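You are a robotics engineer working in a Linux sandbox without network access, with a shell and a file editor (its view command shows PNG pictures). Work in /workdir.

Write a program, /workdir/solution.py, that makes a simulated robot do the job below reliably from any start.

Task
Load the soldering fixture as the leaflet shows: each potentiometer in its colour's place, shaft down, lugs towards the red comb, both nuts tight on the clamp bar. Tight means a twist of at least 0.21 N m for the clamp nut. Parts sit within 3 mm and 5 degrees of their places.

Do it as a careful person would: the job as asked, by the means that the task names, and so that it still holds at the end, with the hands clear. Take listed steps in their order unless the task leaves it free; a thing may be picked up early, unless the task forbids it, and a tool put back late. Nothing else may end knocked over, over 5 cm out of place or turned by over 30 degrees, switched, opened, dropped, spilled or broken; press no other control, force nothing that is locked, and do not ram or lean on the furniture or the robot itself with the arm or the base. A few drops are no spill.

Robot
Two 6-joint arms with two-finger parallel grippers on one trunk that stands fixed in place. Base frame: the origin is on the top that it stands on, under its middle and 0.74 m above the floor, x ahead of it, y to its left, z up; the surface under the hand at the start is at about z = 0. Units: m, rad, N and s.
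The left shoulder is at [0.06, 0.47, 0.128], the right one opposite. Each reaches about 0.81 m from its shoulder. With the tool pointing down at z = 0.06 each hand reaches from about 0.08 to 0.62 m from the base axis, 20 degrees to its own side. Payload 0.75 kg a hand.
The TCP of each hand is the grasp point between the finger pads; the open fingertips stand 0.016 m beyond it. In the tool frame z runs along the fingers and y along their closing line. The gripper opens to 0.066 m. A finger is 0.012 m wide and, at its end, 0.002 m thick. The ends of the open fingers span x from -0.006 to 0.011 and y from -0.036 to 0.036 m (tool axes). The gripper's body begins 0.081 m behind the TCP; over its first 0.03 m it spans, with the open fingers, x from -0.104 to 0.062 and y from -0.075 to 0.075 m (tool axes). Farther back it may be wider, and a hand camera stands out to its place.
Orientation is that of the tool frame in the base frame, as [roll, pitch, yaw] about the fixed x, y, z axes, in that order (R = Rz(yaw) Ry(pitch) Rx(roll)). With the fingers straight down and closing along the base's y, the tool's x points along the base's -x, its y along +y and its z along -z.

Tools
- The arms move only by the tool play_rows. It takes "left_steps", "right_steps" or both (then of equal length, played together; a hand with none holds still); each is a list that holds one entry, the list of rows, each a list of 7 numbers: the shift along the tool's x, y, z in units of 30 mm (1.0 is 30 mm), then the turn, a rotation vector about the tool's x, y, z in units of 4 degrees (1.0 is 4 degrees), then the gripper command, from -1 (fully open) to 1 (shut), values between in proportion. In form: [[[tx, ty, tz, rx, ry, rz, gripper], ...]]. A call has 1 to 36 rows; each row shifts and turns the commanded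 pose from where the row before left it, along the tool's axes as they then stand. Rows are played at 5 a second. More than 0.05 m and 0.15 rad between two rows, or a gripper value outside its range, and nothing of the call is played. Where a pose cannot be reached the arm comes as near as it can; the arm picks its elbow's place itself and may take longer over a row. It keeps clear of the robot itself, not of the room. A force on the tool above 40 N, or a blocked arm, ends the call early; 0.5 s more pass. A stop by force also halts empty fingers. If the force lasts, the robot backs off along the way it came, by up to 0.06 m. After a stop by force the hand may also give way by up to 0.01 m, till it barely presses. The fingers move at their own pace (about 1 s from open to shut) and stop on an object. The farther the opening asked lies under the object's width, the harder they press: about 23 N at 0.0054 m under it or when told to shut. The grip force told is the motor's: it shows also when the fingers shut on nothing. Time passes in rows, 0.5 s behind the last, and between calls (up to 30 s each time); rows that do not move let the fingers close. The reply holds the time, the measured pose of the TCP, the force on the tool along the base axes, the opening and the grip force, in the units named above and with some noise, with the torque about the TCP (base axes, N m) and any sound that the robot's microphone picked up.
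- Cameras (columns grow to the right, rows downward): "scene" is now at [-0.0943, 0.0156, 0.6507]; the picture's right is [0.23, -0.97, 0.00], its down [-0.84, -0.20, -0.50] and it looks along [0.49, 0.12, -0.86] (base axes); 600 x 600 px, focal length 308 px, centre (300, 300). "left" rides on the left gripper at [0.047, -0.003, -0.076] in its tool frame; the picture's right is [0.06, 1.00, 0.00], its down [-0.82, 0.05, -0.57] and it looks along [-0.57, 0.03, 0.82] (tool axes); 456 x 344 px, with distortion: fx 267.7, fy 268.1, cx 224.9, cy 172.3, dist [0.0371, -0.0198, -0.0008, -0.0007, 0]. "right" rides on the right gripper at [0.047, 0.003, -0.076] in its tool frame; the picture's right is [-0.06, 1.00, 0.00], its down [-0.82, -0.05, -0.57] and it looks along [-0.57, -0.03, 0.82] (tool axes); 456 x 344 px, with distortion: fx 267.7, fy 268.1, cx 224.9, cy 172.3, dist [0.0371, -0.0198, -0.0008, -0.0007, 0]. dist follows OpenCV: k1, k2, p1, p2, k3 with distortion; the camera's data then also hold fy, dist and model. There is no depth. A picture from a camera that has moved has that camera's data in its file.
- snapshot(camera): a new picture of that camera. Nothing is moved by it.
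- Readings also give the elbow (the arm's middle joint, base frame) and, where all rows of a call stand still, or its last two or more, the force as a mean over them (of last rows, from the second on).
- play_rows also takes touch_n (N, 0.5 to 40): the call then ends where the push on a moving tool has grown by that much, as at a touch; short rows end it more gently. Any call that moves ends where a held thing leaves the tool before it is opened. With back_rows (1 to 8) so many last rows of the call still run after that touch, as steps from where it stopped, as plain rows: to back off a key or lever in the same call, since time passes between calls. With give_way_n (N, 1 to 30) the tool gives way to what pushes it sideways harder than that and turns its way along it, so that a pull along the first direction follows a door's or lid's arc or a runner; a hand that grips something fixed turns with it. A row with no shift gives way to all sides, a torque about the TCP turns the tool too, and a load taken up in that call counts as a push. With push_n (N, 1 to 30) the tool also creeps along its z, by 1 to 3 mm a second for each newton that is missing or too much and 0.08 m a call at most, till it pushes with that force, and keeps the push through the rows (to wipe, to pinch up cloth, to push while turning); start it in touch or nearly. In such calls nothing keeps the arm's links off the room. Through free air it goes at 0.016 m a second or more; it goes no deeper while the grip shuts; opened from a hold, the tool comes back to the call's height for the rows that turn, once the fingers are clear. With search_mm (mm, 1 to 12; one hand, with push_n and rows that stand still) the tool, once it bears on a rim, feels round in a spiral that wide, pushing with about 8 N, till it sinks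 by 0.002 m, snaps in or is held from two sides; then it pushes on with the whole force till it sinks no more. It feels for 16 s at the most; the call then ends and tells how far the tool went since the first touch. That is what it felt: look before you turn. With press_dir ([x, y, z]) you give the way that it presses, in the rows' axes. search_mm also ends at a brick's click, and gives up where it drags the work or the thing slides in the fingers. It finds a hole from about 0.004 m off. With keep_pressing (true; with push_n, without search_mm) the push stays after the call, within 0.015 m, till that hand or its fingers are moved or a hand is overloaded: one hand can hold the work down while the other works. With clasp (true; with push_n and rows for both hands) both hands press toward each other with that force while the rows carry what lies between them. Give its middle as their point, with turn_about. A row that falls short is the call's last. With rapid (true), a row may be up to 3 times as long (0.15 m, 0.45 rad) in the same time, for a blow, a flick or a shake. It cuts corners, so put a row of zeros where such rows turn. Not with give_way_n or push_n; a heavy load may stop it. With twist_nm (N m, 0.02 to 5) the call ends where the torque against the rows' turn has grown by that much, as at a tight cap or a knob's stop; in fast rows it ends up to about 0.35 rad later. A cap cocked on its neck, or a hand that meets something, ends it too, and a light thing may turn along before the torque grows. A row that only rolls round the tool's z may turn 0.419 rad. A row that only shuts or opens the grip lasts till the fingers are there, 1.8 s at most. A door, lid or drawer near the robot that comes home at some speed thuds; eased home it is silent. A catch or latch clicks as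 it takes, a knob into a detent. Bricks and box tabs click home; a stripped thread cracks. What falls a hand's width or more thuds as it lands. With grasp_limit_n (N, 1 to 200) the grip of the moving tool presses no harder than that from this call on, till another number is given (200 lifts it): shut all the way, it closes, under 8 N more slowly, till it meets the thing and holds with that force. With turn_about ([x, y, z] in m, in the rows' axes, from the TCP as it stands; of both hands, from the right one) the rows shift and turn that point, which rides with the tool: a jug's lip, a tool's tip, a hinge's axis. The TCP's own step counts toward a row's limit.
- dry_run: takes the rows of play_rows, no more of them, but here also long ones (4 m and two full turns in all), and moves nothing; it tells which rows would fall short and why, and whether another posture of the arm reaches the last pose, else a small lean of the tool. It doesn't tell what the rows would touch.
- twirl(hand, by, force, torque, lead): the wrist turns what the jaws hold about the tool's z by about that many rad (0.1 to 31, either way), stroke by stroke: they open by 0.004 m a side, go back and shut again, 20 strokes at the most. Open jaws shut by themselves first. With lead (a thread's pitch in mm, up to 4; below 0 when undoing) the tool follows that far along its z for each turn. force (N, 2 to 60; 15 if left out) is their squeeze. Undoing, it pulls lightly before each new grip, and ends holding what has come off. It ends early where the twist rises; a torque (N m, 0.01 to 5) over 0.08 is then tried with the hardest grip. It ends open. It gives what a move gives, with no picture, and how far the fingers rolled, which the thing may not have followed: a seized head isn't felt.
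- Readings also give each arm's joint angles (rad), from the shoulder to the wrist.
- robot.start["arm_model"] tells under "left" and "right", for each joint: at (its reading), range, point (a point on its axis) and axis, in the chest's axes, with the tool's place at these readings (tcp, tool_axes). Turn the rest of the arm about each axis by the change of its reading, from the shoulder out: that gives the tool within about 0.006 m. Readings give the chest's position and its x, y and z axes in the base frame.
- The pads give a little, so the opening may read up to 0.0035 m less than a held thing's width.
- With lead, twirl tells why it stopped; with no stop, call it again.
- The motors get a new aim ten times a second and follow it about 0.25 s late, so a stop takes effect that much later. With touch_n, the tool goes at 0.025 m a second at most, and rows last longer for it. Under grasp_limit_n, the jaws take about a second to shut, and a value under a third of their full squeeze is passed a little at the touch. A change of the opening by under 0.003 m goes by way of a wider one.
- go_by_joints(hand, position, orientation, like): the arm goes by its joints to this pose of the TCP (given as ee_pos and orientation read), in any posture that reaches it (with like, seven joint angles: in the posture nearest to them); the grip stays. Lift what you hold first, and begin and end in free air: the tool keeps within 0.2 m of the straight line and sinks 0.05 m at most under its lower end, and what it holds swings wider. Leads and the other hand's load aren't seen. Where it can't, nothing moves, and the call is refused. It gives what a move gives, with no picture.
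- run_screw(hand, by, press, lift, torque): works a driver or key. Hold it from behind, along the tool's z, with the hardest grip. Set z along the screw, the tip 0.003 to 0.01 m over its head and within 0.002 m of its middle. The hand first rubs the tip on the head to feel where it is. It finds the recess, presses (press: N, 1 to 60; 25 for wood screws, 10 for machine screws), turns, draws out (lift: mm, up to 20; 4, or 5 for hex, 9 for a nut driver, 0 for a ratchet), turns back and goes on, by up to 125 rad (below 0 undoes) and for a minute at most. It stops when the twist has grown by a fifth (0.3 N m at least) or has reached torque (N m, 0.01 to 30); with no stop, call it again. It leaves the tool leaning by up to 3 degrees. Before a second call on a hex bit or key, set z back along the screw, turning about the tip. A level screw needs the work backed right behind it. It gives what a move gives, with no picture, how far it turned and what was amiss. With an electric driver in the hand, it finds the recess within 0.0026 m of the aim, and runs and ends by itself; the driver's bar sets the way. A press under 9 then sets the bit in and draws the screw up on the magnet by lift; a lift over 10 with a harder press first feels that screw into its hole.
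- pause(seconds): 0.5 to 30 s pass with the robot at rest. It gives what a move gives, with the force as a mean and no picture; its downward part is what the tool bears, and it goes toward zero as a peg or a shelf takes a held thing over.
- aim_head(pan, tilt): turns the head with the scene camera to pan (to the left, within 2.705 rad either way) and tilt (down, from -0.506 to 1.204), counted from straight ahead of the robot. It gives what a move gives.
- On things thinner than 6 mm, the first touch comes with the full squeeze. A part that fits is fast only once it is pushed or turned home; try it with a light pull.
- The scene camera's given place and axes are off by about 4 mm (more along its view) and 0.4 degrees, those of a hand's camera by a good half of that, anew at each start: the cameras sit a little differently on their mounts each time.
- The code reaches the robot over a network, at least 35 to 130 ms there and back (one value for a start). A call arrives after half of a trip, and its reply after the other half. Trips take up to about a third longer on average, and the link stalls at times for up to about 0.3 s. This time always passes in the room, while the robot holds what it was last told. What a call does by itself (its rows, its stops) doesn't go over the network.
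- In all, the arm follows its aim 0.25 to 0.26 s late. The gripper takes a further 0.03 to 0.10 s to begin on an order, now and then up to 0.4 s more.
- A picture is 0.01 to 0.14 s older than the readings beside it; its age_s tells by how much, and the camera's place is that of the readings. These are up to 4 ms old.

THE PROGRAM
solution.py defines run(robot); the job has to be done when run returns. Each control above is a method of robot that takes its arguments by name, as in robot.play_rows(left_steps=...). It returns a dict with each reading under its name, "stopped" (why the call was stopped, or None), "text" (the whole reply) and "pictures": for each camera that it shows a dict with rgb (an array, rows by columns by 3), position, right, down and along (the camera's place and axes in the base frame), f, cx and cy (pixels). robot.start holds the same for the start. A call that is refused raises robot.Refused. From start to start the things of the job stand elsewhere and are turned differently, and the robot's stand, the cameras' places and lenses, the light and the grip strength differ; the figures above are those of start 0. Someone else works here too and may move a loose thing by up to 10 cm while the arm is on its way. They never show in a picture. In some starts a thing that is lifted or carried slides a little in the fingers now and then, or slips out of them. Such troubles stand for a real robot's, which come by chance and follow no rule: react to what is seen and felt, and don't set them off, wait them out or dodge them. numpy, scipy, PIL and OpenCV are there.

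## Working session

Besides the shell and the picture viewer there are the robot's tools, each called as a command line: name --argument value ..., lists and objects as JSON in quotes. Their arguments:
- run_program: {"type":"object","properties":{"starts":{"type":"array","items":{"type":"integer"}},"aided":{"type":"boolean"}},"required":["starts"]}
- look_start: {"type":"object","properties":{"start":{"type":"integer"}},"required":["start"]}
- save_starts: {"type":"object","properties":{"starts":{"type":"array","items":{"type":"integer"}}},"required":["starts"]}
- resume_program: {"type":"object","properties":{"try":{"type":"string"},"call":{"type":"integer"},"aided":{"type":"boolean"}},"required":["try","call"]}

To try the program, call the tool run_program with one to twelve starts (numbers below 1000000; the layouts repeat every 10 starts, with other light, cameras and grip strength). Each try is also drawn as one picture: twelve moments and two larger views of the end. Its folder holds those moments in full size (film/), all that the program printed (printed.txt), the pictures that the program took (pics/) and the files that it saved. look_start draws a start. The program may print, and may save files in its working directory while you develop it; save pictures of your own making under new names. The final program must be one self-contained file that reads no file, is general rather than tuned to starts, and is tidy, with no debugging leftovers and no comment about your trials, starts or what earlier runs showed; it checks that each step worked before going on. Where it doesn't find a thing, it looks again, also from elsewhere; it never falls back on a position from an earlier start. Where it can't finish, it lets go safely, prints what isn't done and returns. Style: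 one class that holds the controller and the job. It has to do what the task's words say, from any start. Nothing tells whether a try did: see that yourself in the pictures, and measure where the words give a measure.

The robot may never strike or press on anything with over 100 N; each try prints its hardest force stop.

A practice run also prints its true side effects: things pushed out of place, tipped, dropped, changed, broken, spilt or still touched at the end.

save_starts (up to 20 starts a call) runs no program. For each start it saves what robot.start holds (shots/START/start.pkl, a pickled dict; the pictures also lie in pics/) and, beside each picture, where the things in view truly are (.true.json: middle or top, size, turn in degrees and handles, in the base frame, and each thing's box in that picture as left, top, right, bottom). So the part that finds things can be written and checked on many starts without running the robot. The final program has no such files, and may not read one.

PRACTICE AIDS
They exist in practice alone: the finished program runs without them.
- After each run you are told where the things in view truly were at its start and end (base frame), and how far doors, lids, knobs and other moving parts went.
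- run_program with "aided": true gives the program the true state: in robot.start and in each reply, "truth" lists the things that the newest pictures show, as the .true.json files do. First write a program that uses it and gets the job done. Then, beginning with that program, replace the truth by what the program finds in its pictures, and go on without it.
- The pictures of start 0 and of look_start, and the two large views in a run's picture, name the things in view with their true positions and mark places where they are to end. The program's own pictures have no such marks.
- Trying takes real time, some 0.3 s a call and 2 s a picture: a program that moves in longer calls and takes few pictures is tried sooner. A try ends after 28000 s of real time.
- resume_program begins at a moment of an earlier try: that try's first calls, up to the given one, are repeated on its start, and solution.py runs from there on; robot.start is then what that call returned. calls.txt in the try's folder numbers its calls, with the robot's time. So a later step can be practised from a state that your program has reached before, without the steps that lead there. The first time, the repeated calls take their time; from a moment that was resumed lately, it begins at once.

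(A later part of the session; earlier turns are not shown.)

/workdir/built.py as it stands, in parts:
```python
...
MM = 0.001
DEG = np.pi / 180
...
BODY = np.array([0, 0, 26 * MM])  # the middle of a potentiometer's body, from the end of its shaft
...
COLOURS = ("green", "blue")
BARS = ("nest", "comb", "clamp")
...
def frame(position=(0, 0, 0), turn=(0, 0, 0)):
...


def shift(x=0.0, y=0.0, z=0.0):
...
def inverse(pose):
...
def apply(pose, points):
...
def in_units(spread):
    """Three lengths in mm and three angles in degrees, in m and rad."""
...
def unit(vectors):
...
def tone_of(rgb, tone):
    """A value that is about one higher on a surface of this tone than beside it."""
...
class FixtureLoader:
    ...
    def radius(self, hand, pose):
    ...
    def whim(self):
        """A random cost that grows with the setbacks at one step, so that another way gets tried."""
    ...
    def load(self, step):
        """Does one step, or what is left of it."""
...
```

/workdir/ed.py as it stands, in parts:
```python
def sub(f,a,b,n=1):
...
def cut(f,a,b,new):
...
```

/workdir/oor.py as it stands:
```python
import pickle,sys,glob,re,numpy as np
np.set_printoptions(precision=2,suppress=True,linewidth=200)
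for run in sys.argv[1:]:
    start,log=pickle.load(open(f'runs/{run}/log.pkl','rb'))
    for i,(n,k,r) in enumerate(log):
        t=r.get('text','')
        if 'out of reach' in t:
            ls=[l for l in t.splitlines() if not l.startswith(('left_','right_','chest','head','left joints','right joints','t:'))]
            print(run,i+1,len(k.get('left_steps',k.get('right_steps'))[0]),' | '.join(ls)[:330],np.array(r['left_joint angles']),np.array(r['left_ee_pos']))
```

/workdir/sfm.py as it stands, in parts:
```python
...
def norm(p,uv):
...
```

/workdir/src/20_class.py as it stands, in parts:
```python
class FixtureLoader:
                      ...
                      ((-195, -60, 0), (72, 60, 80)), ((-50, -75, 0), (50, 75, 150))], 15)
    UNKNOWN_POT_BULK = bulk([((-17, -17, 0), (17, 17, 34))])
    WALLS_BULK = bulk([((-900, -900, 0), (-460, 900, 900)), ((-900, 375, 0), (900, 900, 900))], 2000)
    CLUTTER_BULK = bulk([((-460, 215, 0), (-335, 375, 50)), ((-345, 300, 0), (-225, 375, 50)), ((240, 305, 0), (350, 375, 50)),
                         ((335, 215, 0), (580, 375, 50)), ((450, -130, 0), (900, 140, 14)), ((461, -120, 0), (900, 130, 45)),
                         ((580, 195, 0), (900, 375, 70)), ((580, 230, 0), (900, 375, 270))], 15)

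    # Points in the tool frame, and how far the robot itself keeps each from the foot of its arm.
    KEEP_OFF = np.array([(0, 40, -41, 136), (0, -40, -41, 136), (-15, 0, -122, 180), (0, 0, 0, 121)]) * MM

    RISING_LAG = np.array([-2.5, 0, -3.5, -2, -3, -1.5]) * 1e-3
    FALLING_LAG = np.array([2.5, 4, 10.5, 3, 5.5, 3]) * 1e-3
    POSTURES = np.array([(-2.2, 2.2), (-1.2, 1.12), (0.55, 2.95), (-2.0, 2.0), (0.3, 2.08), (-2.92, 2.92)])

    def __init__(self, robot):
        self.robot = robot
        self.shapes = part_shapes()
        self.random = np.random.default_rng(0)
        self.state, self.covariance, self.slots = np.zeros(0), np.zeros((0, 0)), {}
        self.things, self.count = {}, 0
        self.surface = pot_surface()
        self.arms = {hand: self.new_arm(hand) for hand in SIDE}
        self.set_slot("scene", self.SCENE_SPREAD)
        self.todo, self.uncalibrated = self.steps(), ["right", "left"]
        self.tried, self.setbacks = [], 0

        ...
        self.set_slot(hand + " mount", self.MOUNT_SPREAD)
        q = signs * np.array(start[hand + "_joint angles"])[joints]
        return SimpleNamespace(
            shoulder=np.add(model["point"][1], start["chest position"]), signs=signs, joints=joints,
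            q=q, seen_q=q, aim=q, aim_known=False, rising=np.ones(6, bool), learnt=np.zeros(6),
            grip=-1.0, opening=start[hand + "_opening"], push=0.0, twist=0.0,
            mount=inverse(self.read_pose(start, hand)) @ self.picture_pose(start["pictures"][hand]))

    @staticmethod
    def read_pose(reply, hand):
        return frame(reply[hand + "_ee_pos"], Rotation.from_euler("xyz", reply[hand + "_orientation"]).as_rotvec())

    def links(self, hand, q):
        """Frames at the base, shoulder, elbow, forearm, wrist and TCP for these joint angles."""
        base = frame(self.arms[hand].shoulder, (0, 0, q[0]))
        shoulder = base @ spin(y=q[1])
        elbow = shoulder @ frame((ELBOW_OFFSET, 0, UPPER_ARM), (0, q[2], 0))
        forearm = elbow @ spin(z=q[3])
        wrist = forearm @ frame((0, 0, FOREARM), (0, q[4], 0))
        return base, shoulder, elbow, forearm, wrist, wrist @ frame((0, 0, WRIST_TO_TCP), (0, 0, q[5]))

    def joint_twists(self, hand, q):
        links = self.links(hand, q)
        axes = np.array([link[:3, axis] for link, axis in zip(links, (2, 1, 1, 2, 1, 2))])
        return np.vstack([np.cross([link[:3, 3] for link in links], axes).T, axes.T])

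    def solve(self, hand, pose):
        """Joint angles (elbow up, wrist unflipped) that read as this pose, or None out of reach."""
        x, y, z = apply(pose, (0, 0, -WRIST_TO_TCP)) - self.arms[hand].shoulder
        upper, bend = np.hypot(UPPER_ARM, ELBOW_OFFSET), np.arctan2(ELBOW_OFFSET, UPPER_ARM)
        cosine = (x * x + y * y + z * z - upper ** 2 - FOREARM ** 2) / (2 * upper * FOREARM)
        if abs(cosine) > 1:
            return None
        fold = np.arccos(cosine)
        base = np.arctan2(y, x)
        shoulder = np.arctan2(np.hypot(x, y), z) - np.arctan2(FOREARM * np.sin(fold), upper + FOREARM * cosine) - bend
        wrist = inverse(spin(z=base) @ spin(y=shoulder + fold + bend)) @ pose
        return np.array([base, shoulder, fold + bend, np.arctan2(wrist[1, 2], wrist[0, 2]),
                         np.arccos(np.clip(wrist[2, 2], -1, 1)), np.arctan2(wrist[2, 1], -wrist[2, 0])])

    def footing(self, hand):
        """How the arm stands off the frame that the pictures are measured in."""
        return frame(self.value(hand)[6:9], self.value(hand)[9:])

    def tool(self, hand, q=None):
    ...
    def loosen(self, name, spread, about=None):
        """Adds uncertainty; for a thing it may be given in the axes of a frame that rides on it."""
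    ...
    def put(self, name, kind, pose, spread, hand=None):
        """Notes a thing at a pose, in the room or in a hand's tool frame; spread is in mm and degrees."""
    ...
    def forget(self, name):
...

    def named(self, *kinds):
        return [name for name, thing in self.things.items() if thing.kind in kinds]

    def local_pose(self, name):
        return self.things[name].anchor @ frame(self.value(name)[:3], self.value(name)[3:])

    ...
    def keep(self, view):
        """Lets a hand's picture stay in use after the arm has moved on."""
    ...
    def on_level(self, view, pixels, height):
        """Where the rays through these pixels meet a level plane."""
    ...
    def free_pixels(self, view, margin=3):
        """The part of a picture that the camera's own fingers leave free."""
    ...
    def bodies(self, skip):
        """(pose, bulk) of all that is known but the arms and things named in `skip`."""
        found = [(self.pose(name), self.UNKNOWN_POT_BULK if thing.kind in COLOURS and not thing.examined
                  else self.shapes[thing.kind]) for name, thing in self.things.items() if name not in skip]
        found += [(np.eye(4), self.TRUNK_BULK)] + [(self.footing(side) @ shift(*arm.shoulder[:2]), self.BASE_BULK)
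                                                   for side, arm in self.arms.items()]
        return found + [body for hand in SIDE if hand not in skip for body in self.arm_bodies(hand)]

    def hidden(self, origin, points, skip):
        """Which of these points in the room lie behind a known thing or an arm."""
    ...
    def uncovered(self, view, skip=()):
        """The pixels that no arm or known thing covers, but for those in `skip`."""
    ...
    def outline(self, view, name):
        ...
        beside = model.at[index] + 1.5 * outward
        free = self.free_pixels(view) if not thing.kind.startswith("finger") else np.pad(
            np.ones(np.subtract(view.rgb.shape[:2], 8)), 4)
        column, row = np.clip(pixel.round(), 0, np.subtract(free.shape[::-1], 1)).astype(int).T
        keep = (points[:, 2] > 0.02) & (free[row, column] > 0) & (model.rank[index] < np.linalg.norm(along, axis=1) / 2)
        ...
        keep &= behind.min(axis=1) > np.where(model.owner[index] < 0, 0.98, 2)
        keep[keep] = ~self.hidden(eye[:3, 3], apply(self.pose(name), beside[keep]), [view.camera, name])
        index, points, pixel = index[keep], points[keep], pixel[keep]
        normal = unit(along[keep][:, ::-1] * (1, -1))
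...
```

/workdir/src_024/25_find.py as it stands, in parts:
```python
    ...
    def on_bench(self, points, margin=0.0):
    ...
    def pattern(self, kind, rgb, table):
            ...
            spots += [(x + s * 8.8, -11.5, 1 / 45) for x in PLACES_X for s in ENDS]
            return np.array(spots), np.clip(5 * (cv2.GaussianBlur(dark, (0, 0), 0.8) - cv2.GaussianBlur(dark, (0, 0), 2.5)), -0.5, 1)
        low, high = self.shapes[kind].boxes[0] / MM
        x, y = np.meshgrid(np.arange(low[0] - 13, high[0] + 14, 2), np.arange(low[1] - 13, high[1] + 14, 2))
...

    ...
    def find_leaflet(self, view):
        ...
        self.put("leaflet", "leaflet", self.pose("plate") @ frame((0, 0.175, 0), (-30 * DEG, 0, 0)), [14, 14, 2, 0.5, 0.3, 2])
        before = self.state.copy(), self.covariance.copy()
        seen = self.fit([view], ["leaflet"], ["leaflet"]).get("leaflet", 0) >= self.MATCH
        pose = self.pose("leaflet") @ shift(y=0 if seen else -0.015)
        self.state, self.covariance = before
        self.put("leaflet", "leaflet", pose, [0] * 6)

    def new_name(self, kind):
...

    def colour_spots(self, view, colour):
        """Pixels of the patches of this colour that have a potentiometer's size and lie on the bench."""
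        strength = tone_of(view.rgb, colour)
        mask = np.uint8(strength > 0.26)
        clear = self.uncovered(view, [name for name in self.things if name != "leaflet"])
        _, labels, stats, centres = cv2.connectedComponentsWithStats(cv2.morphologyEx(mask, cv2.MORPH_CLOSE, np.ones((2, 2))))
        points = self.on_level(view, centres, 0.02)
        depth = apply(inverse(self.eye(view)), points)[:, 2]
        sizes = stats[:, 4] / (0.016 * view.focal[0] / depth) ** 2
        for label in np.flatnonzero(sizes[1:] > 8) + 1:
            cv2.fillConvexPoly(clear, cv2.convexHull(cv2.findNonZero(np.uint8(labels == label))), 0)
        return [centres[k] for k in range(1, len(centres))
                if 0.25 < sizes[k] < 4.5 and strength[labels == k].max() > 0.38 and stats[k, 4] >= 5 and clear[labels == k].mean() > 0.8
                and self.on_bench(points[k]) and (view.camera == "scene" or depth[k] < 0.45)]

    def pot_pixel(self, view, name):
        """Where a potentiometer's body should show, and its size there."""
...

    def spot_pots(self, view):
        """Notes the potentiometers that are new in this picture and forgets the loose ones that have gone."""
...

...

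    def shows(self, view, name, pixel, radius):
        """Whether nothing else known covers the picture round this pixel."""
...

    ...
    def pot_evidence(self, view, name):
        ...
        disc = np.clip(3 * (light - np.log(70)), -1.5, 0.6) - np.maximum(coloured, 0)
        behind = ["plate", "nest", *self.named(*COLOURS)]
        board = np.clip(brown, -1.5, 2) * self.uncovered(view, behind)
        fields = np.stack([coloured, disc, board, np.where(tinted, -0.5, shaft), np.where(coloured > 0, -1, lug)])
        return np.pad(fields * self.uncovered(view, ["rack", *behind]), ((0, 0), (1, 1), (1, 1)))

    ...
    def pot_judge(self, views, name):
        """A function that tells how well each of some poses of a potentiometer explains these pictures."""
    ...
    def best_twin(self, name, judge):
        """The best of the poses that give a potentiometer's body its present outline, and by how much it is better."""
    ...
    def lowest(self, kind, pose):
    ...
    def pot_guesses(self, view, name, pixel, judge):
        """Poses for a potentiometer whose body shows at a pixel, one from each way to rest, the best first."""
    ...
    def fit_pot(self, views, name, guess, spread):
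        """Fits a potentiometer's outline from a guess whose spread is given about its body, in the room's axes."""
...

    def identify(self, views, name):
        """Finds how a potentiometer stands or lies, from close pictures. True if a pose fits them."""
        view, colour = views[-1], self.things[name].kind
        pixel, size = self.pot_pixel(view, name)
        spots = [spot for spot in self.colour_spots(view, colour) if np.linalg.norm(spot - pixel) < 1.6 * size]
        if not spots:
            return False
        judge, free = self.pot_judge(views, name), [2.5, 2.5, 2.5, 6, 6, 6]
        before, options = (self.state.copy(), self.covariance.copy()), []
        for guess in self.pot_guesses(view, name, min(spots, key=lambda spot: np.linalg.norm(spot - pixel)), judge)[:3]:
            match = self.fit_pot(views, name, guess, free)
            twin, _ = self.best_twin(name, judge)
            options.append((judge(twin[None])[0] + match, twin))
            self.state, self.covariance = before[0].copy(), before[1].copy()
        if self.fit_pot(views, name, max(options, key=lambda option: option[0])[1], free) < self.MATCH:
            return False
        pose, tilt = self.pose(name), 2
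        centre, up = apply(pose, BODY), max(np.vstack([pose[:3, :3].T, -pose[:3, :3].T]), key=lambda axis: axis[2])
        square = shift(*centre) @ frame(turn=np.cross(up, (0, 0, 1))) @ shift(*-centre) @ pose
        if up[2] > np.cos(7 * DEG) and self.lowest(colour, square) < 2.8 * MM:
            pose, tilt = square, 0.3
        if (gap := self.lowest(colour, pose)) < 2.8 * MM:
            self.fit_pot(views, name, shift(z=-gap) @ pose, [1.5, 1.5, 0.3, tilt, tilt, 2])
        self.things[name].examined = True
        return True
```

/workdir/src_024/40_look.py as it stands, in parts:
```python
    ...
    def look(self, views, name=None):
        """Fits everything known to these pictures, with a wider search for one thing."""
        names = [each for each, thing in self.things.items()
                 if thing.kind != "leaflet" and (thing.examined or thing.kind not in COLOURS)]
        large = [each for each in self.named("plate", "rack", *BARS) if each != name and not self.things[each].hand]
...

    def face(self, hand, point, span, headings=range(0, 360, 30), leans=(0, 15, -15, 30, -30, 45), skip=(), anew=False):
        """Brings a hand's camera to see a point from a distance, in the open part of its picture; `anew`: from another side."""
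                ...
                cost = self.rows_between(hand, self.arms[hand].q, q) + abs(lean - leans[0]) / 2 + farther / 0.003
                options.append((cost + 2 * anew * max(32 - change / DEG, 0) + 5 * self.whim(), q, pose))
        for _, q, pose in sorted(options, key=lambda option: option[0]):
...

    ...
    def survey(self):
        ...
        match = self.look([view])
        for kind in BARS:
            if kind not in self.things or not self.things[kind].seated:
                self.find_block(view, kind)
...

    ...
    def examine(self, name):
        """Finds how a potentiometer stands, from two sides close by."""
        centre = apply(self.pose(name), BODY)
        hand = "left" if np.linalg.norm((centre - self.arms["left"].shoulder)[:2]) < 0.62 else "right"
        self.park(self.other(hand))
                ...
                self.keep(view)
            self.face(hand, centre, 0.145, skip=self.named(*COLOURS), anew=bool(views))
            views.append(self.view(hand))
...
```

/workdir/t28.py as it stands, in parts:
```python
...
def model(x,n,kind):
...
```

```bash
cd /workdir && cat > e1.py <<'EOF'
from ed import sub, cut
# --- class
sub('20_class.py','''    KEEP_OFF = np.array([(0, 40, -41, 136), (0, -40, -41, 136), (-15, 0, -122, 180), (0, 0, 0, 121)]) * MM''',
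'''    KEEP_OFF = np.array([(0, 38, -31, 150), (0, -38, -31, 150), (64, 24, -78, 118), (64, -24, -78, 118), (-86, 0, -137, 166)]) * MM''')
sub('20_class.py','''        self.tried, self.setbacks = [], 0''','''        self.tried, self.shunned, self.goal, self.setbacks = [], [], np.eye(4), 0''')
sub('20_class.py','''    def named(self, *kinds):''','''    def belief(self):
        """A copy of all that is known, to come back to."""
        return self.state.copy(), self.covariance.copy(), dict(self.things)

    def come_back(self, belief):
        self.state, self.covariance, self.things = (part.copy() for part in belief)

    def named(self, *kinds):''')
sub('20_class.py','''        keep[keep] = ~self.hidden(eye[:3, 3], apply(self.pose(name), beside[keep]), [view.camera, name])
''','''        if thing.kind in COLOURS:
            keep &= (model.owner[index] >= 0) | (unit(sight[index])[:, 2] < -0.45)
        keep[keep] = ~self.hidden(eye[:3, 3], apply(self.pose(name), beside[keep]), [view.camera, name, *self.unexamined()])
''')
sub('20_class.py','''    def local_pose(self, name):''','''    def unexamined(self):
        """The potentiometers of which only the place is known."""
        return [name for name in self.named(*COLOURS) if not self.things[name].examined]

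    def local_pose(self, name):''')
sub('20_class.py','''        found = [(self.pose(name), self.UNKNOWN_POT_BULK if thing.kind in COLOURS and not thing.examined
                  else self.shapes[thing.kind]) for name, thing in self.things.items() if name not in skip]''',
'''        vague = self.unexamined()
        found = [(self.pose(name), self.UNKNOWN_POT_BULK if name in vague else self.shapes[thing.kind])
                 for name, thing in self.things.items() if name not in skip]''')
# --- find
sub('25_find.py','''            return np.array(spots), np.clip(5 * (cv2.GaussianBlur(dark, (0, 0), 0.8) - cv2.GaussianBlur(dark, (0, 0), 2.5)), -0.5, 1)
''','''            field = 5 * (cv2.GaussianBlur(dark, (0, 0), 0.8) - cv2.GaussianBlur(dark, (0, 0), 2.5))
            tinted = cv2.dilate(np.uint8(tone_of(rgb, "wood") > 0.7), np.ones((3, 3)))
            return np.array(spots), np.clip(field, -0.5, 1 - tinted)
''')
sub('25_find.py','''        before = self.state.copy(), self.covariance.copy()
        seen =''','''        before = self.belief()
        seen =''')
sub('25_find.py','''        self.state, self.covariance = before
        self.put("leaflet"''','''        self.come_back(before)
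        self.put("leaflet"''')
cut('25_find.py','    def colour_spots(','    def pot_pixel(','''    def colour_spots(self, view, colour):
        """Pixels of the patches of this colour that have a potentiometer's size and lie on the bench."""
        strength, eye, clear = tone_of(view.rgb, colour), self.eye(view), self.free_pixels(view)
        mask = cv2.morphologyEx(np.uint8(strength > 0.26), cv2.MORPH_CLOSE, np.ones((2, 2)))
        _, labels, stats, centres = cv2.connectedComponentsWithStats(mask)
        points = self.on_level(view, centres, 0.02)
        depth = apply(inverse(eye), points)[:, 2]
        sizes = stats[:, 4] / (0.016 * view.focal[0] / depth) ** 2
        for label in np.flatnonzero(sizes[1:] > 8) + 1:
            cv2.fillConvexPoly(clear, cv2.convexHull(cv2.findNonZero(np.uint8(labels == label))), 0)
        likely = (0.25 < sizes) & (sizes < 4.5) & (stats[:, 4] >= 5) & self.on_bench(points) & ((view.camera == "scene") | (depth < 0.45))
        likely &= ~self.hidden(eye[:3, 3], points, {view.camera, *self.things} - {"leaflet"})
        return [centres[k] for k in np.flatnonzero(likely) if strength[labels == k].max() > 0.38 and clear[labels == k].mean() > 0.8]

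''')
cut('25_find.py','    def spot_pots(','    def shows(','''    @staticmethod
    def spots_near(spots, pixel, radius):
        """The spots within a radius of a pixel, the nearest first."""
        return sorted((spot for spot in spots if np.linalg.norm(spot - pixel) < radius), key=lambda spot: np.linalg.norm(spot - pixel))

    def spot_pots(self, view):
        """Notes the potentiometers that are new in this picture and forgets the loose ones that have gone."""
        for colour in COLOURS:
            spots = unclaimed = self.colour_spots(view, colour)
            strength, names = tone_of(view.rgb, colour), sorted(self.named(colour), key=self.unexamined().count)
            while names or unclaimed:
                name = names.pop(0) if names else self.note_pot(self.new_name(colour), colour, view, unclaimed[0])
                thing, (pixel, size) = self.things[name], self.pot_pixel(view, name)
                if not thing.examined and (near := self.spots_near(unclaimed, pixel, 2.4 * size)):
                    self.note_pot(name, colour, view, pixel := near[0])
                elif not thing.hand and not thing.seated:
                    doubled = not thing.examined and self.spots_near(spots, pixel, 1.4 * size)
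                    if doubled or (size > 5 and self.shows(view, name, pixel, 1.5 * size)
                                   and cv2.getRectSubPix(strength, (int(size),) * 2, tuple(pixel)).max() < 0.3):
                        self.forget(name)
                        continue
                unclaimed = [spot for spot in unclaimed if np.linalg.norm(spot - pixel) > 1.4 * size]

    def note_pot(self, name, colour, view, pixel):
        """Notes a potentiometer of which only the place in a picture is known."""
        self.put(name, colour, shift(*self.on_level(view, pixel, 0.02)[0, :2]), [6, 6, 6, 1, 1, 1])
        return name

''')
sub('25_find.py','''        behind = ["plate", "nest", *self.named(*COLOURS)]
        board = np.clip(brown, -1.5, 2) * self.uncovered(view, behind)
''','''        board = np.clip(brown, -1.5, 2) * self.uncovered(view, ["plate", "nest", *self.named(*COLOURS)])
''')
sub('25_find.py','''np.pad(fields * self.uncovered(view, ["rack", *behind]), ''','''np.pad(fields * self.free_pixels(view), ''')
cut('25_find.py','    def identify(',None,'''    def identify(self, views, name):
        """Finds how a potentiometer stands or lies, from close pictures. True if a pose fits them."""
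        view, colour = views[-1], self.things[name].kind
        pixel, size = self.pot_pixel(view, name)
        if not (spots := self.spots_near(self.colour_spots(view, colour), pixel, 1.6 * size)):
            return False
        judge, free = self.pot_judge(views, name), [2.5, 2.5, 2.5, 6, 6, 6]
        before, options = self.belief(), []
        for guess in self.pot_guesses(view, name, spots[0], judge)[:3]:
            match = self.fit_pot(views, name, guess, free)
            twin, _ = self.best_twin(name, judge)
            options.append((judge(twin[None])[0] + match, twin))
            self.come_back(before)
        match = self.fit_pot(views, name, max(options, key=lambda option: option[0])[1], free)
        if self.bring_to_rest(views, name, match) < self.MATCH:
            return False
        self.things[name].examined = True
        self.spot_pots(view)
        return True

    def bring_to_rest(self, views, name, match):
        """Fits a potentiometer anew as resting on the table, squarely if it may be, unless that matches clearly worse."""
        pose, before = self.pose(name), self.belief()
        centre, up = apply(pose, BODY), max(np.vstack([pose[:3, :3].T, -pose[:3, :3].T]), key=lambda axis: axis[2])
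        square = shift(*centre) @ frame(turn=unit(np.cross(up, (0, 0, 1))) * np.arccos(min(up[2], 1))) @ shift(*-centre) @ pose
        for rest, tilt, most in ((square, 0.3, 20), (pose, 2, 90)):
            gap = self.lowest(self.things[name].kind, rest)
            if up[2] > np.cos(most * DEG) and gap < 4 * MM:
                if (resting := self.fit_pot(views, name, shift(z=-gap) @ rest, [1.5, 1.5, 0.3, tilt, tilt, 2])) > match - 0.08:
                    return resting
                self.come_back(before)
        return match

''')
# --- look
sub('40_look.py','''        names = [each for each, thing in self.things.items()
                 if thing.kind != "leaflet" and (thing.examined or thing.kind not in COLOURS)]''',
'''        names = [each for each in self.things if each not in ("leaflet", *self.unexamined())]''')
sub('40_look.py','''        for kind in BARS:
            if kind not in self.things or''','''        for kind in reversed(BARS):
            if kind not in self.things or''')
sub('40_look.py','''            self.face(hand, centre, 0.145,''','''            self.face(hand, apply(self.pose(name), BODY), 0.145,''')
sub('40_look.py','''        centre = apply(self.pose(name), BODY)
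        hand = "left" if np.linalg.norm((centre - self.arms["left"].shoulder)[:2]) < 0.62 else "right"''','''        hand = "left" if self.radius("left", self.pose(name)) < 0.62 else "right"''')
sub('40_look.py','''+ 5 * self.whim(), q, pose))''','''+ 5 * self.whim(pose), q, pose))''')
sub('50_handle.py','''            before = self.state.copy(), self.covariance.copy()
            self.loosen(name, in_units([5,''','''            before = self.belief()
            self.loosen(name, in_units([5,''')
sub('50_handle.py','''                self.state, self.covariance = before''','''                self.come_back(before)''')
EOF
python e1.py && python oor.py $(ls runs | grep -E '^02[45]_') 2>&1 | cut -c1-330 | awk 'NR%3==1' | head -14; cat snap.py sn.py
```

```text
024_start12 378 9 left hand out of reach, approached as far as the arm can: row 8 (row 8: joint 5 at its end (1 is at the shoulder); short by 0.006 m and 0.0 rad) [ 1.38  0.89  0.    0.81  0.05  2.19 -0.14] [0.13 0.04 0.08]
024_start12 384 4 left hand out of reach, approached as far as the arm can: row 3 (row 3: joint 5 at its end (1 is at the shoulder); short by 0.007 m and 0.0 rad) [ 1.38  0.84  0.    0.83  0.06  2.19 -0.14] [0.13 0.05 0.1 ]
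024_start19 365 21 left hand out of reach, approached as far as the arm can: row 20 (row 20: the arm would meet the robot's body; short by 0.009 m and 0.07 rad) [ 0.27 -0.2   0.    2.48 -0.45  1.44  2.5 ] [0.21 0.52 0.09]
025_start21 315 26 left hand out of reach, approached as far as the arm can: row 26 (row 26: the arm would meet the robot's body; short by 0.009 m and 0.0 rad) [ 0.57 -0.44  0.    2.51  0.12  1.31 -2.55] [0.17 0.37 0.09]
025_start21 337 36 left hand out of reach, approached as far as the arm can: row 36 (row 36: the arm would meet the robot's body; short by 0.01 m and 0.0 rad) [ 0.57 -0.44  0.    2.51  0.12  1.3  -2.56] [0.17 0.37 0.09]
025_start22 370 28 left hand out of reach, approached as far as the arm can: row 27 (row 27: the arm would meet the robot's body; short by 0.004 m and 0.0 rad) [ 2.12 -0.07  0.    2.39 -0.35  1.54  2.84] [0.05 0.32 0.09]
"""snap.py run : replays a run with its own solution.py and saves the state before each fit (tmp/snap/run/N.pkl)."""
import pickle,sys,os,io,contextlib
run_=sys.argv[1]
import cv2; cv2.setNumThreads(1); cv2.imwrite=lambda *a,**k:None
exec(open(f'/workdir/runs/{run_}/solution.py').read())
start,log=pickle.load(open(f'/workdir/runs/{run_}/log.pkl','rb'))
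out=f'/workdir/tmp/snap/{run_}';os.makedirs(out,exist_ok=True);os.chdir(out)
class Fake:
    class Refused(Exception): pass
    def __init__(s): s.start=start;s.i=0
    def __getattr__(s,name):
        def f(**k):
            if s.i>=len(log): sys.exit()
            n,_,r=log[s.i];s.i+=1
            if n!=name: print('DIVERGED',run_,s.i,n,name,file=sys.stderr);sys.exit()
            return r
        return f
class Snap(Dev):
    def checkpoint(s,t): pass
    def fit(s,views,names,*se):
        d={k:v for k,v in s.__dict__.items() if k not in ('robot','shapes','surface','edges','ranking')}
        b=pickle.dumps((d,[(v.camera,getattr(v,'call',0),v.slot,v.given) for v in views],names,se))
        m=super().fit(views,names,*se)
        pickle.dump((b,m,[f.name for f in traceback.extract_stack()[-6:-1]]),open(f'{s.fits}.pkl','wb'));return m
R=Recorder(Fake());R.save=lambda:None
with contextlib.redirect_stdout(io.StringIO()): experiment(Snap(R))
"""Offline access to the saved fits: for c in cases(run): L,views=c.load()"""
import pickle,sys,glob,os,functools,numpy as np
from types import SimpleNamespace
src=''.join(open(f).read() for f in sorted(glob.glob('/workdir/'+os.environ.get('SRC','src')+'/[0-9]*.py')))
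for a,b in eval(os.environ.get('SUBS','[]')):
    assert a in src,a
    src=src.replace(a,b)
_b=f'/workdir/tmp/built{os.getpid()}.py';open(_b,'w').write(src)
exec(compile(src,_b,'exec'));cv2.setNumThreads(1)
import atexit;atexit.register(lambda:os.remove(_b))
np.set_printoptions(precision=2,suppress=True,linewidth=200)
def mm(T):
    t=twist_of(T);return ' '.join(f'{v:.1f}' for v in np.r_[t[:3]*1e3,t[3:]/DEG])
@lru_cache(1)
def runlog(run):
    start,log=pickle.load(open(f'/workdir/runs/{run}/log.pkl','rb'));return start,log,FixtureLoader(SimpleNamespace(start=start))
class Case:
    def __init__(s,run,n):
        s.run,s.n=run,n;s.b,s.match,s.stack=pickle.load(open(f'/workdir/tmp/snap/{run}/{n}.pkl','rb'))
        s.d,s.cams,s.names,s.searches=pickle.loads(s.b)
    def load(s):
        start,log,L=runlog(s.run);d=pickle.loads(s.b)[0]
        L.__dict__.update(pickle.loads(s.b)[0])
        views=[L.make_view(c,(log[k-1][2] if k else start)['pictures'][c]) for c,k,*_ in s.cams]
        for v,c in zip(views,s.cams):
            if len(c)>2: v.slot,v.given=c[2:]
        L.__dict__.update(d);return L,views
def cases(run):
    return [Case(run,n) for n in sorted(int(f[:-4]) for f in os.listdir(f'/workdir/tmp/snap/{run}') if f[0].isdigit())]
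RUNS=[f'022_start{s}' for s in range(1,11)]
def shown(view): return (255*(view.rgb.clip(0,255)/255)**0.7).astype(np.uint8)[...,::-1]
def crop(L,view,name,half=45,sc=4,edges=None,label=''):
    p=L.pot_pixel(view,name)[0] if isinstance(name,str) else np.array(name,float)
    im=cv2.resize(cv2.getRectSubPix(shown(view),(2*half,2*half),tuple(p)),None,fx=sc,fy=sc,interpolation=cv2.INTER_CUBIC)
    for e in edges or ():
        if e.view is view:
            for i,q in enumerate(e.pixel):
                ok=not hasattr(e,'trust') or e.trust[i]>0.2 and abs(e.miss[i])<e.rough[i]
                cv2.circle(im,tuple(np.int32(((q-p+half)*sc-.5)*16).tolist()),20,(0,255,0) if ok else (0,0,255),-1,cv2.LINE_AA,4)
    cv2.putText(im,label,(3,14),0,0.45,(0,255,255),1);return im
def sheet(ims,cols,f='/workdir/tmp.jpg'):
    ims=list(ims)
    while len(ims)%cols: ims.append(ims[0]*0)
    cv2.imwrite(f,np.vstack([np.hstack(ims[i:i+cols]) for i in range(0,len(ims),cols)]))
```

```bash
cd /workdir && n=$(grep -n "did not shut on the nut" runs/025_start24/printed.txt | cut -d: -f1); sed -n "$((n-22)),$((n+1))p" runs/025_start24/printed.txt | cut -c1-190; python - <<'EOF'
import pickle,numpy as np
s,log=pickle.load(open('/workdir/runs/025_start24/log.pkl','rb'))
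for i in range(512,527):
    n,k,r=log[i]
    if 'left_ee_pos' in r: print(i+1,n,len(k.get('left_steps',[[]])[0]),np.round(np.array(r['left_ee_pos'])*1e3,1),r['left_joint angles'][-1],r['left_wrist_force'],r['left_wrist_torque'],r['left_opening'])
EOF
```

```text
[501 886s]   grip left 0.0404 0.0409 0.1
[502 890s]  settled 0.54 -0.04 0.45 -0.92 0.35 0.00
[503 891s]   grip left 0 0.0288 29.9
[505 896s]   grip left 0.0404 0.0407 0.1
[507 900s]   glide l 1  dq [-0.29  1.11 -8.39  0.32  7.11 -7.98] miss mm [-0.01 -0.17  1.88] F [-3.7, 6.2, -1.5]
[508 901s]   glide l 1  dq [-0.09 -1.47  0.65 -0.89  0.66  0.33] miss mm [-0.3   0.04  0.64] F [0.1, -0.3, 1.4]
[508 901s]  settled 0.15 0.37 -0.78 -1.10 -0.15 -0.08
[509 902s]   grip left 0 0.0281 29.4
[511 906s]   grip left 0.0404 0.0403 0.0
[513 911s]   glide l 1  dq [-0.18  0.97  5.18 -1.99 -1.78 -2.39] miss mm [-0.77  0.32 -2.08] F [-4.1, 6.8, -2.0]
[514 912s]   glide l 1  dq [  0.29   2.47 -13.08  -1.67   9.99  -0.96] miss mm [ 0.04 -0.41  2.52] F [-4.5, 9.0, -1.7]
[515 912s]   glide l 1  dq [  0.34  -5.07  13.7    0.9  -14.76  -3.46] miss mm [ 0.63 -0.29 -1.24] F [1.0, -2.3, 1.0]
[516 913s]   glide l 1  dq [-0.6   1.53  5.02  1.21 -8.2   2.49] miss mm [ 0.24 -0.56 -2.39] F [0.1, -1.0, 1.9]
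[516 913s]  settled 0.59 -0.48 2.35 -1.23 -0.37 0.76
[517 914s]   grip left 0 0.0273 30.3
[519 919s]   grip left 0.0404 0.0407 0.1
[521 923s]   glide l 1  dq [55.43  6.03 12.59 30.51  5.32 18.43] miss mm [29.03 23.64 -6.94] F [15.6, 3.8, -0.3]
[522 924s]   glide l 1  dq [53.94  9.35  5.27 35.52 12.42 19.69] miss mm [29.14 23.81 -6.6 ] F [11.3, 16.7, -8.5]
[523 925s]   glide l 1  dq [54.19 11.03  2.05 34.82 14.64 18.07] miss mm [29.21 23.7  -6.59] F [14.2, 19.3, -1.8]
[524 926s]   glide l 1  dq [54.5   3.2  16.54 35.44 -0.69 18.11] miss mm [29.71 23.49 -6.54] F [14.3, 20.9, -6.8]
[524 926s]  settled -26.91 -26.53 6.45 1.15 -1.72 -2.21
[525 927s]   grip left 0 0.0 23.0
trouble: the fingers did not shut on the nut part
[525 927s] CHECKPOINT recover 525
513 play_rows 2 [350.3  -9.5  81. ] 2.485 [-4.1, 6.8, -2.0] [-0.08, -0.07, 0.05] 0.0403
514 play_rows 1 [351.1 -10.2  85.6] 2.484 [-4.5, 9.0, -1.7] [-0.09, -0.05, -0.02] 0.0403
515 play_rows 1 [351.8 -10.3  82. ] 2.478 [1.0, -2.3, 1.0] [0.07, 0.11, 0.0] 0.0403
516 play_rows 2 [351.3 -10.4  80.7] 2.478 [0.1, -1.0, 1.9] [0.08, 0.02, -0.06] 0.0403
517 play_rows 1 [350.3 -11.   80. ] 2.478 [-1.5, 2.1, 4.9] [-0.04, 0.06, -0.08] 0.0273
518 play_rows 13 [351.1 -10.7  78.3] -2.478 [-3.9, 6.5, -0.2] [0.09, -0.16, 0.05] 0.0269
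519 play_rows 1 [351.1 -10.6  78.2] -2.487 [0.4, -1.9, 0.0] [0.03, -0.03, 0.04] 0.0407
520 play_rows 13 [379.7  13.6  75.8] 2.45 [5.8, 24.1, 2.1] [-0.23, -0.16, -0.57] 0.0401
521 play_rows 2 [378.9  14.9  75.7] 2.489 [15.6, 3.8, -0.3] [0.06, 0.07, -0.22] 0.0395
522 play_rows 1 [379.1  14.8  76. ] 2.489 [11.3, 16.7, -8.5] [0.06, -0.16, -0.4] 0.0397
523 play_rows 1 [379.2  14.7  76. ] 2.492 [14.2, 19.3, -1.8] [0.15, 0.03, -0.64] 0.0399
524 play_rows 1 [379.7  14.5  76. ] 2.492 [14.3, 20.9, -6.8] [0.15, -0.13, -0.65] 0.0399
525 play_rows 1 [370.1  -1.3  80. ] 2.543 [15.9, 4.7, -6.8] [0.13, -0.13, 0.07] 0.0
526 pause 0 [369.3  -2.5  81.9] 2.543 [15.8, 5.1, -6.1] [0.14, -0.2, 0.04] 0.0
527 play_rows 1 [380.   -0.8  83.6] 2.553 [24.0, -0.1, -8.6] [-0.05, -0.36, 0.18] 0.0214
```

```bash
cd /workdir && python - <<'EOF'
import pickle,numpy as np
np.set_printoptions(precision=1,suppress=True,linewidth=200)
for s_ in (22,24,25,26,28,29,30):
    s,log=pickle.load(open(f'/workdir/runs/025_start{s_}/log.pkl','rb'))
    o=[];c=[];prev=None
    for n,k,r in log:
        if 'left_ee_pos' not in r: continue
        rows=k.get('left_steps',[[]])[0]
        if len(rows)>=10 and np.abs(np.array(rows)[:,:5]).max()<1e-4:
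            d=(np.array(r['left_ee_pos'])-prev['left_ee_pos'])*1e3
            (c if rows[0][6]>0.9 else o).append((d[2],np.hypot(*d[:2])))
        prev=r
    print(s_,'open dz',np.array(o)[:,0],'\n   dxy',np.array(o)[:,1],'\n   shut dz',np.array(c)[:,0])
EOF
```

```text
22 open dz [ 2.3  0.3  0.1  0.   0.2  0.3 -1.  -0.4  0.5  0.6  1.2 -0.4] 
   dxy [0.8 1.7 1.5 1.1 1.2 1.5 0.2 0.9 1.  1.1 1.7 0.1] 
   shut dz [-1.9 -0.7 -0.6 -0.9 -0.6 -0.4 -1.2 -0.9 -0.5 -0.2 -0.4  0.2]
24 open dz [ 2.1  0.1 -0.2  0.1 -0.2 -2.8 -1.2 -2.2 -0.9 -2.4  1.3  1.2] 
   dxy [ 0.1  1.7  0.6  1.   0.6  2.1  1.   0.5  0.7 37.5  0.2  0.6] 
   shut dz [-1.5 -0.5 -0.5 -0.5 -0.6 -0.7 -1.4 -1.  -0.6 -1.5 -1.7 -0.4]
25 open dz [ 1.9  0.   0.1 -0.2  0.   7.2  1.5  1.2  0.9  1.8 -1.5 -1.5] 
   dxy [1.  0.3 1.4 0.8 0.7 1.7 0.2 0.7 1.4 0.6 2.5 2.1] 
   shut dz [-1.9 -0.5 -0.4 -0.8 -0.4 -0.4  0.1 -0.2  0.  -0.2 -0.2  0.1]
26 open dz [ 5.1  0.2  0.1  0.1  0.6  1.4 -3.1  2.2  0.4  0.1  3.3  1.4  0.2] 
   dxy [2.5 1.3 1.5 1.  2.2 1.7 0.9 0.6 1.9 0.5 1.1 0.4 2.1] 
   shut dz [-1.5 -0.5 -1.2 -0.6 -0.3 -0.7 -0.6 -0.6 -0.6 -0.8 -0.2 -0.4]
28 open dz [ 4.7 -0.2  0.  -0.4  0.4  3.1 -1.1 -0.9  0.7  0.7 -0.1  0.3  0.8] 
   dxy [0.7 0.7 0.5 1.2 0.2 2.5 0.8 1.  1.1 0.8 0.7 0.9 0.9] 
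   shut dz [-1.1 -0.8 -0.3 -0.4 -0.3 -0.7 -2.8 -1.4 -0.5 -1.  -0.1  0. ]
29 open dz [ 2.3 -0.5 -0.3  0.3  0.  -1.3 -0.2 -1.9 -2.4  3.   0.5 -0.4] 
   dxy [1.7 0.2 0.3 0.5 0.8 0.8 0.6 0.6 0.8 0.4 0.6 1.1] 
   shut dz [-1.5 -0.6 -0.7 -0.7 -1.1 -0.3 -1.  -0.8 -1.1 -0.3 -1.3 -0.6]
30 open dz [ 6.6 -0.3  0.1  0.4  0.7  1.6 -1.3  0.6 -0.6 -0.1 -0.9  0.3] 
   dxy [1.8 1.6 1.5 1.9 1.3 0.9 1.1 0.7 0.6 0.7 1.9 2. ] 
   shut dz [-1.2 -0.4 -0.8 -0.6 -0.2 -0.3 -0.7 -0.6 -1.  -0.9 -0.2 -0.6]
```

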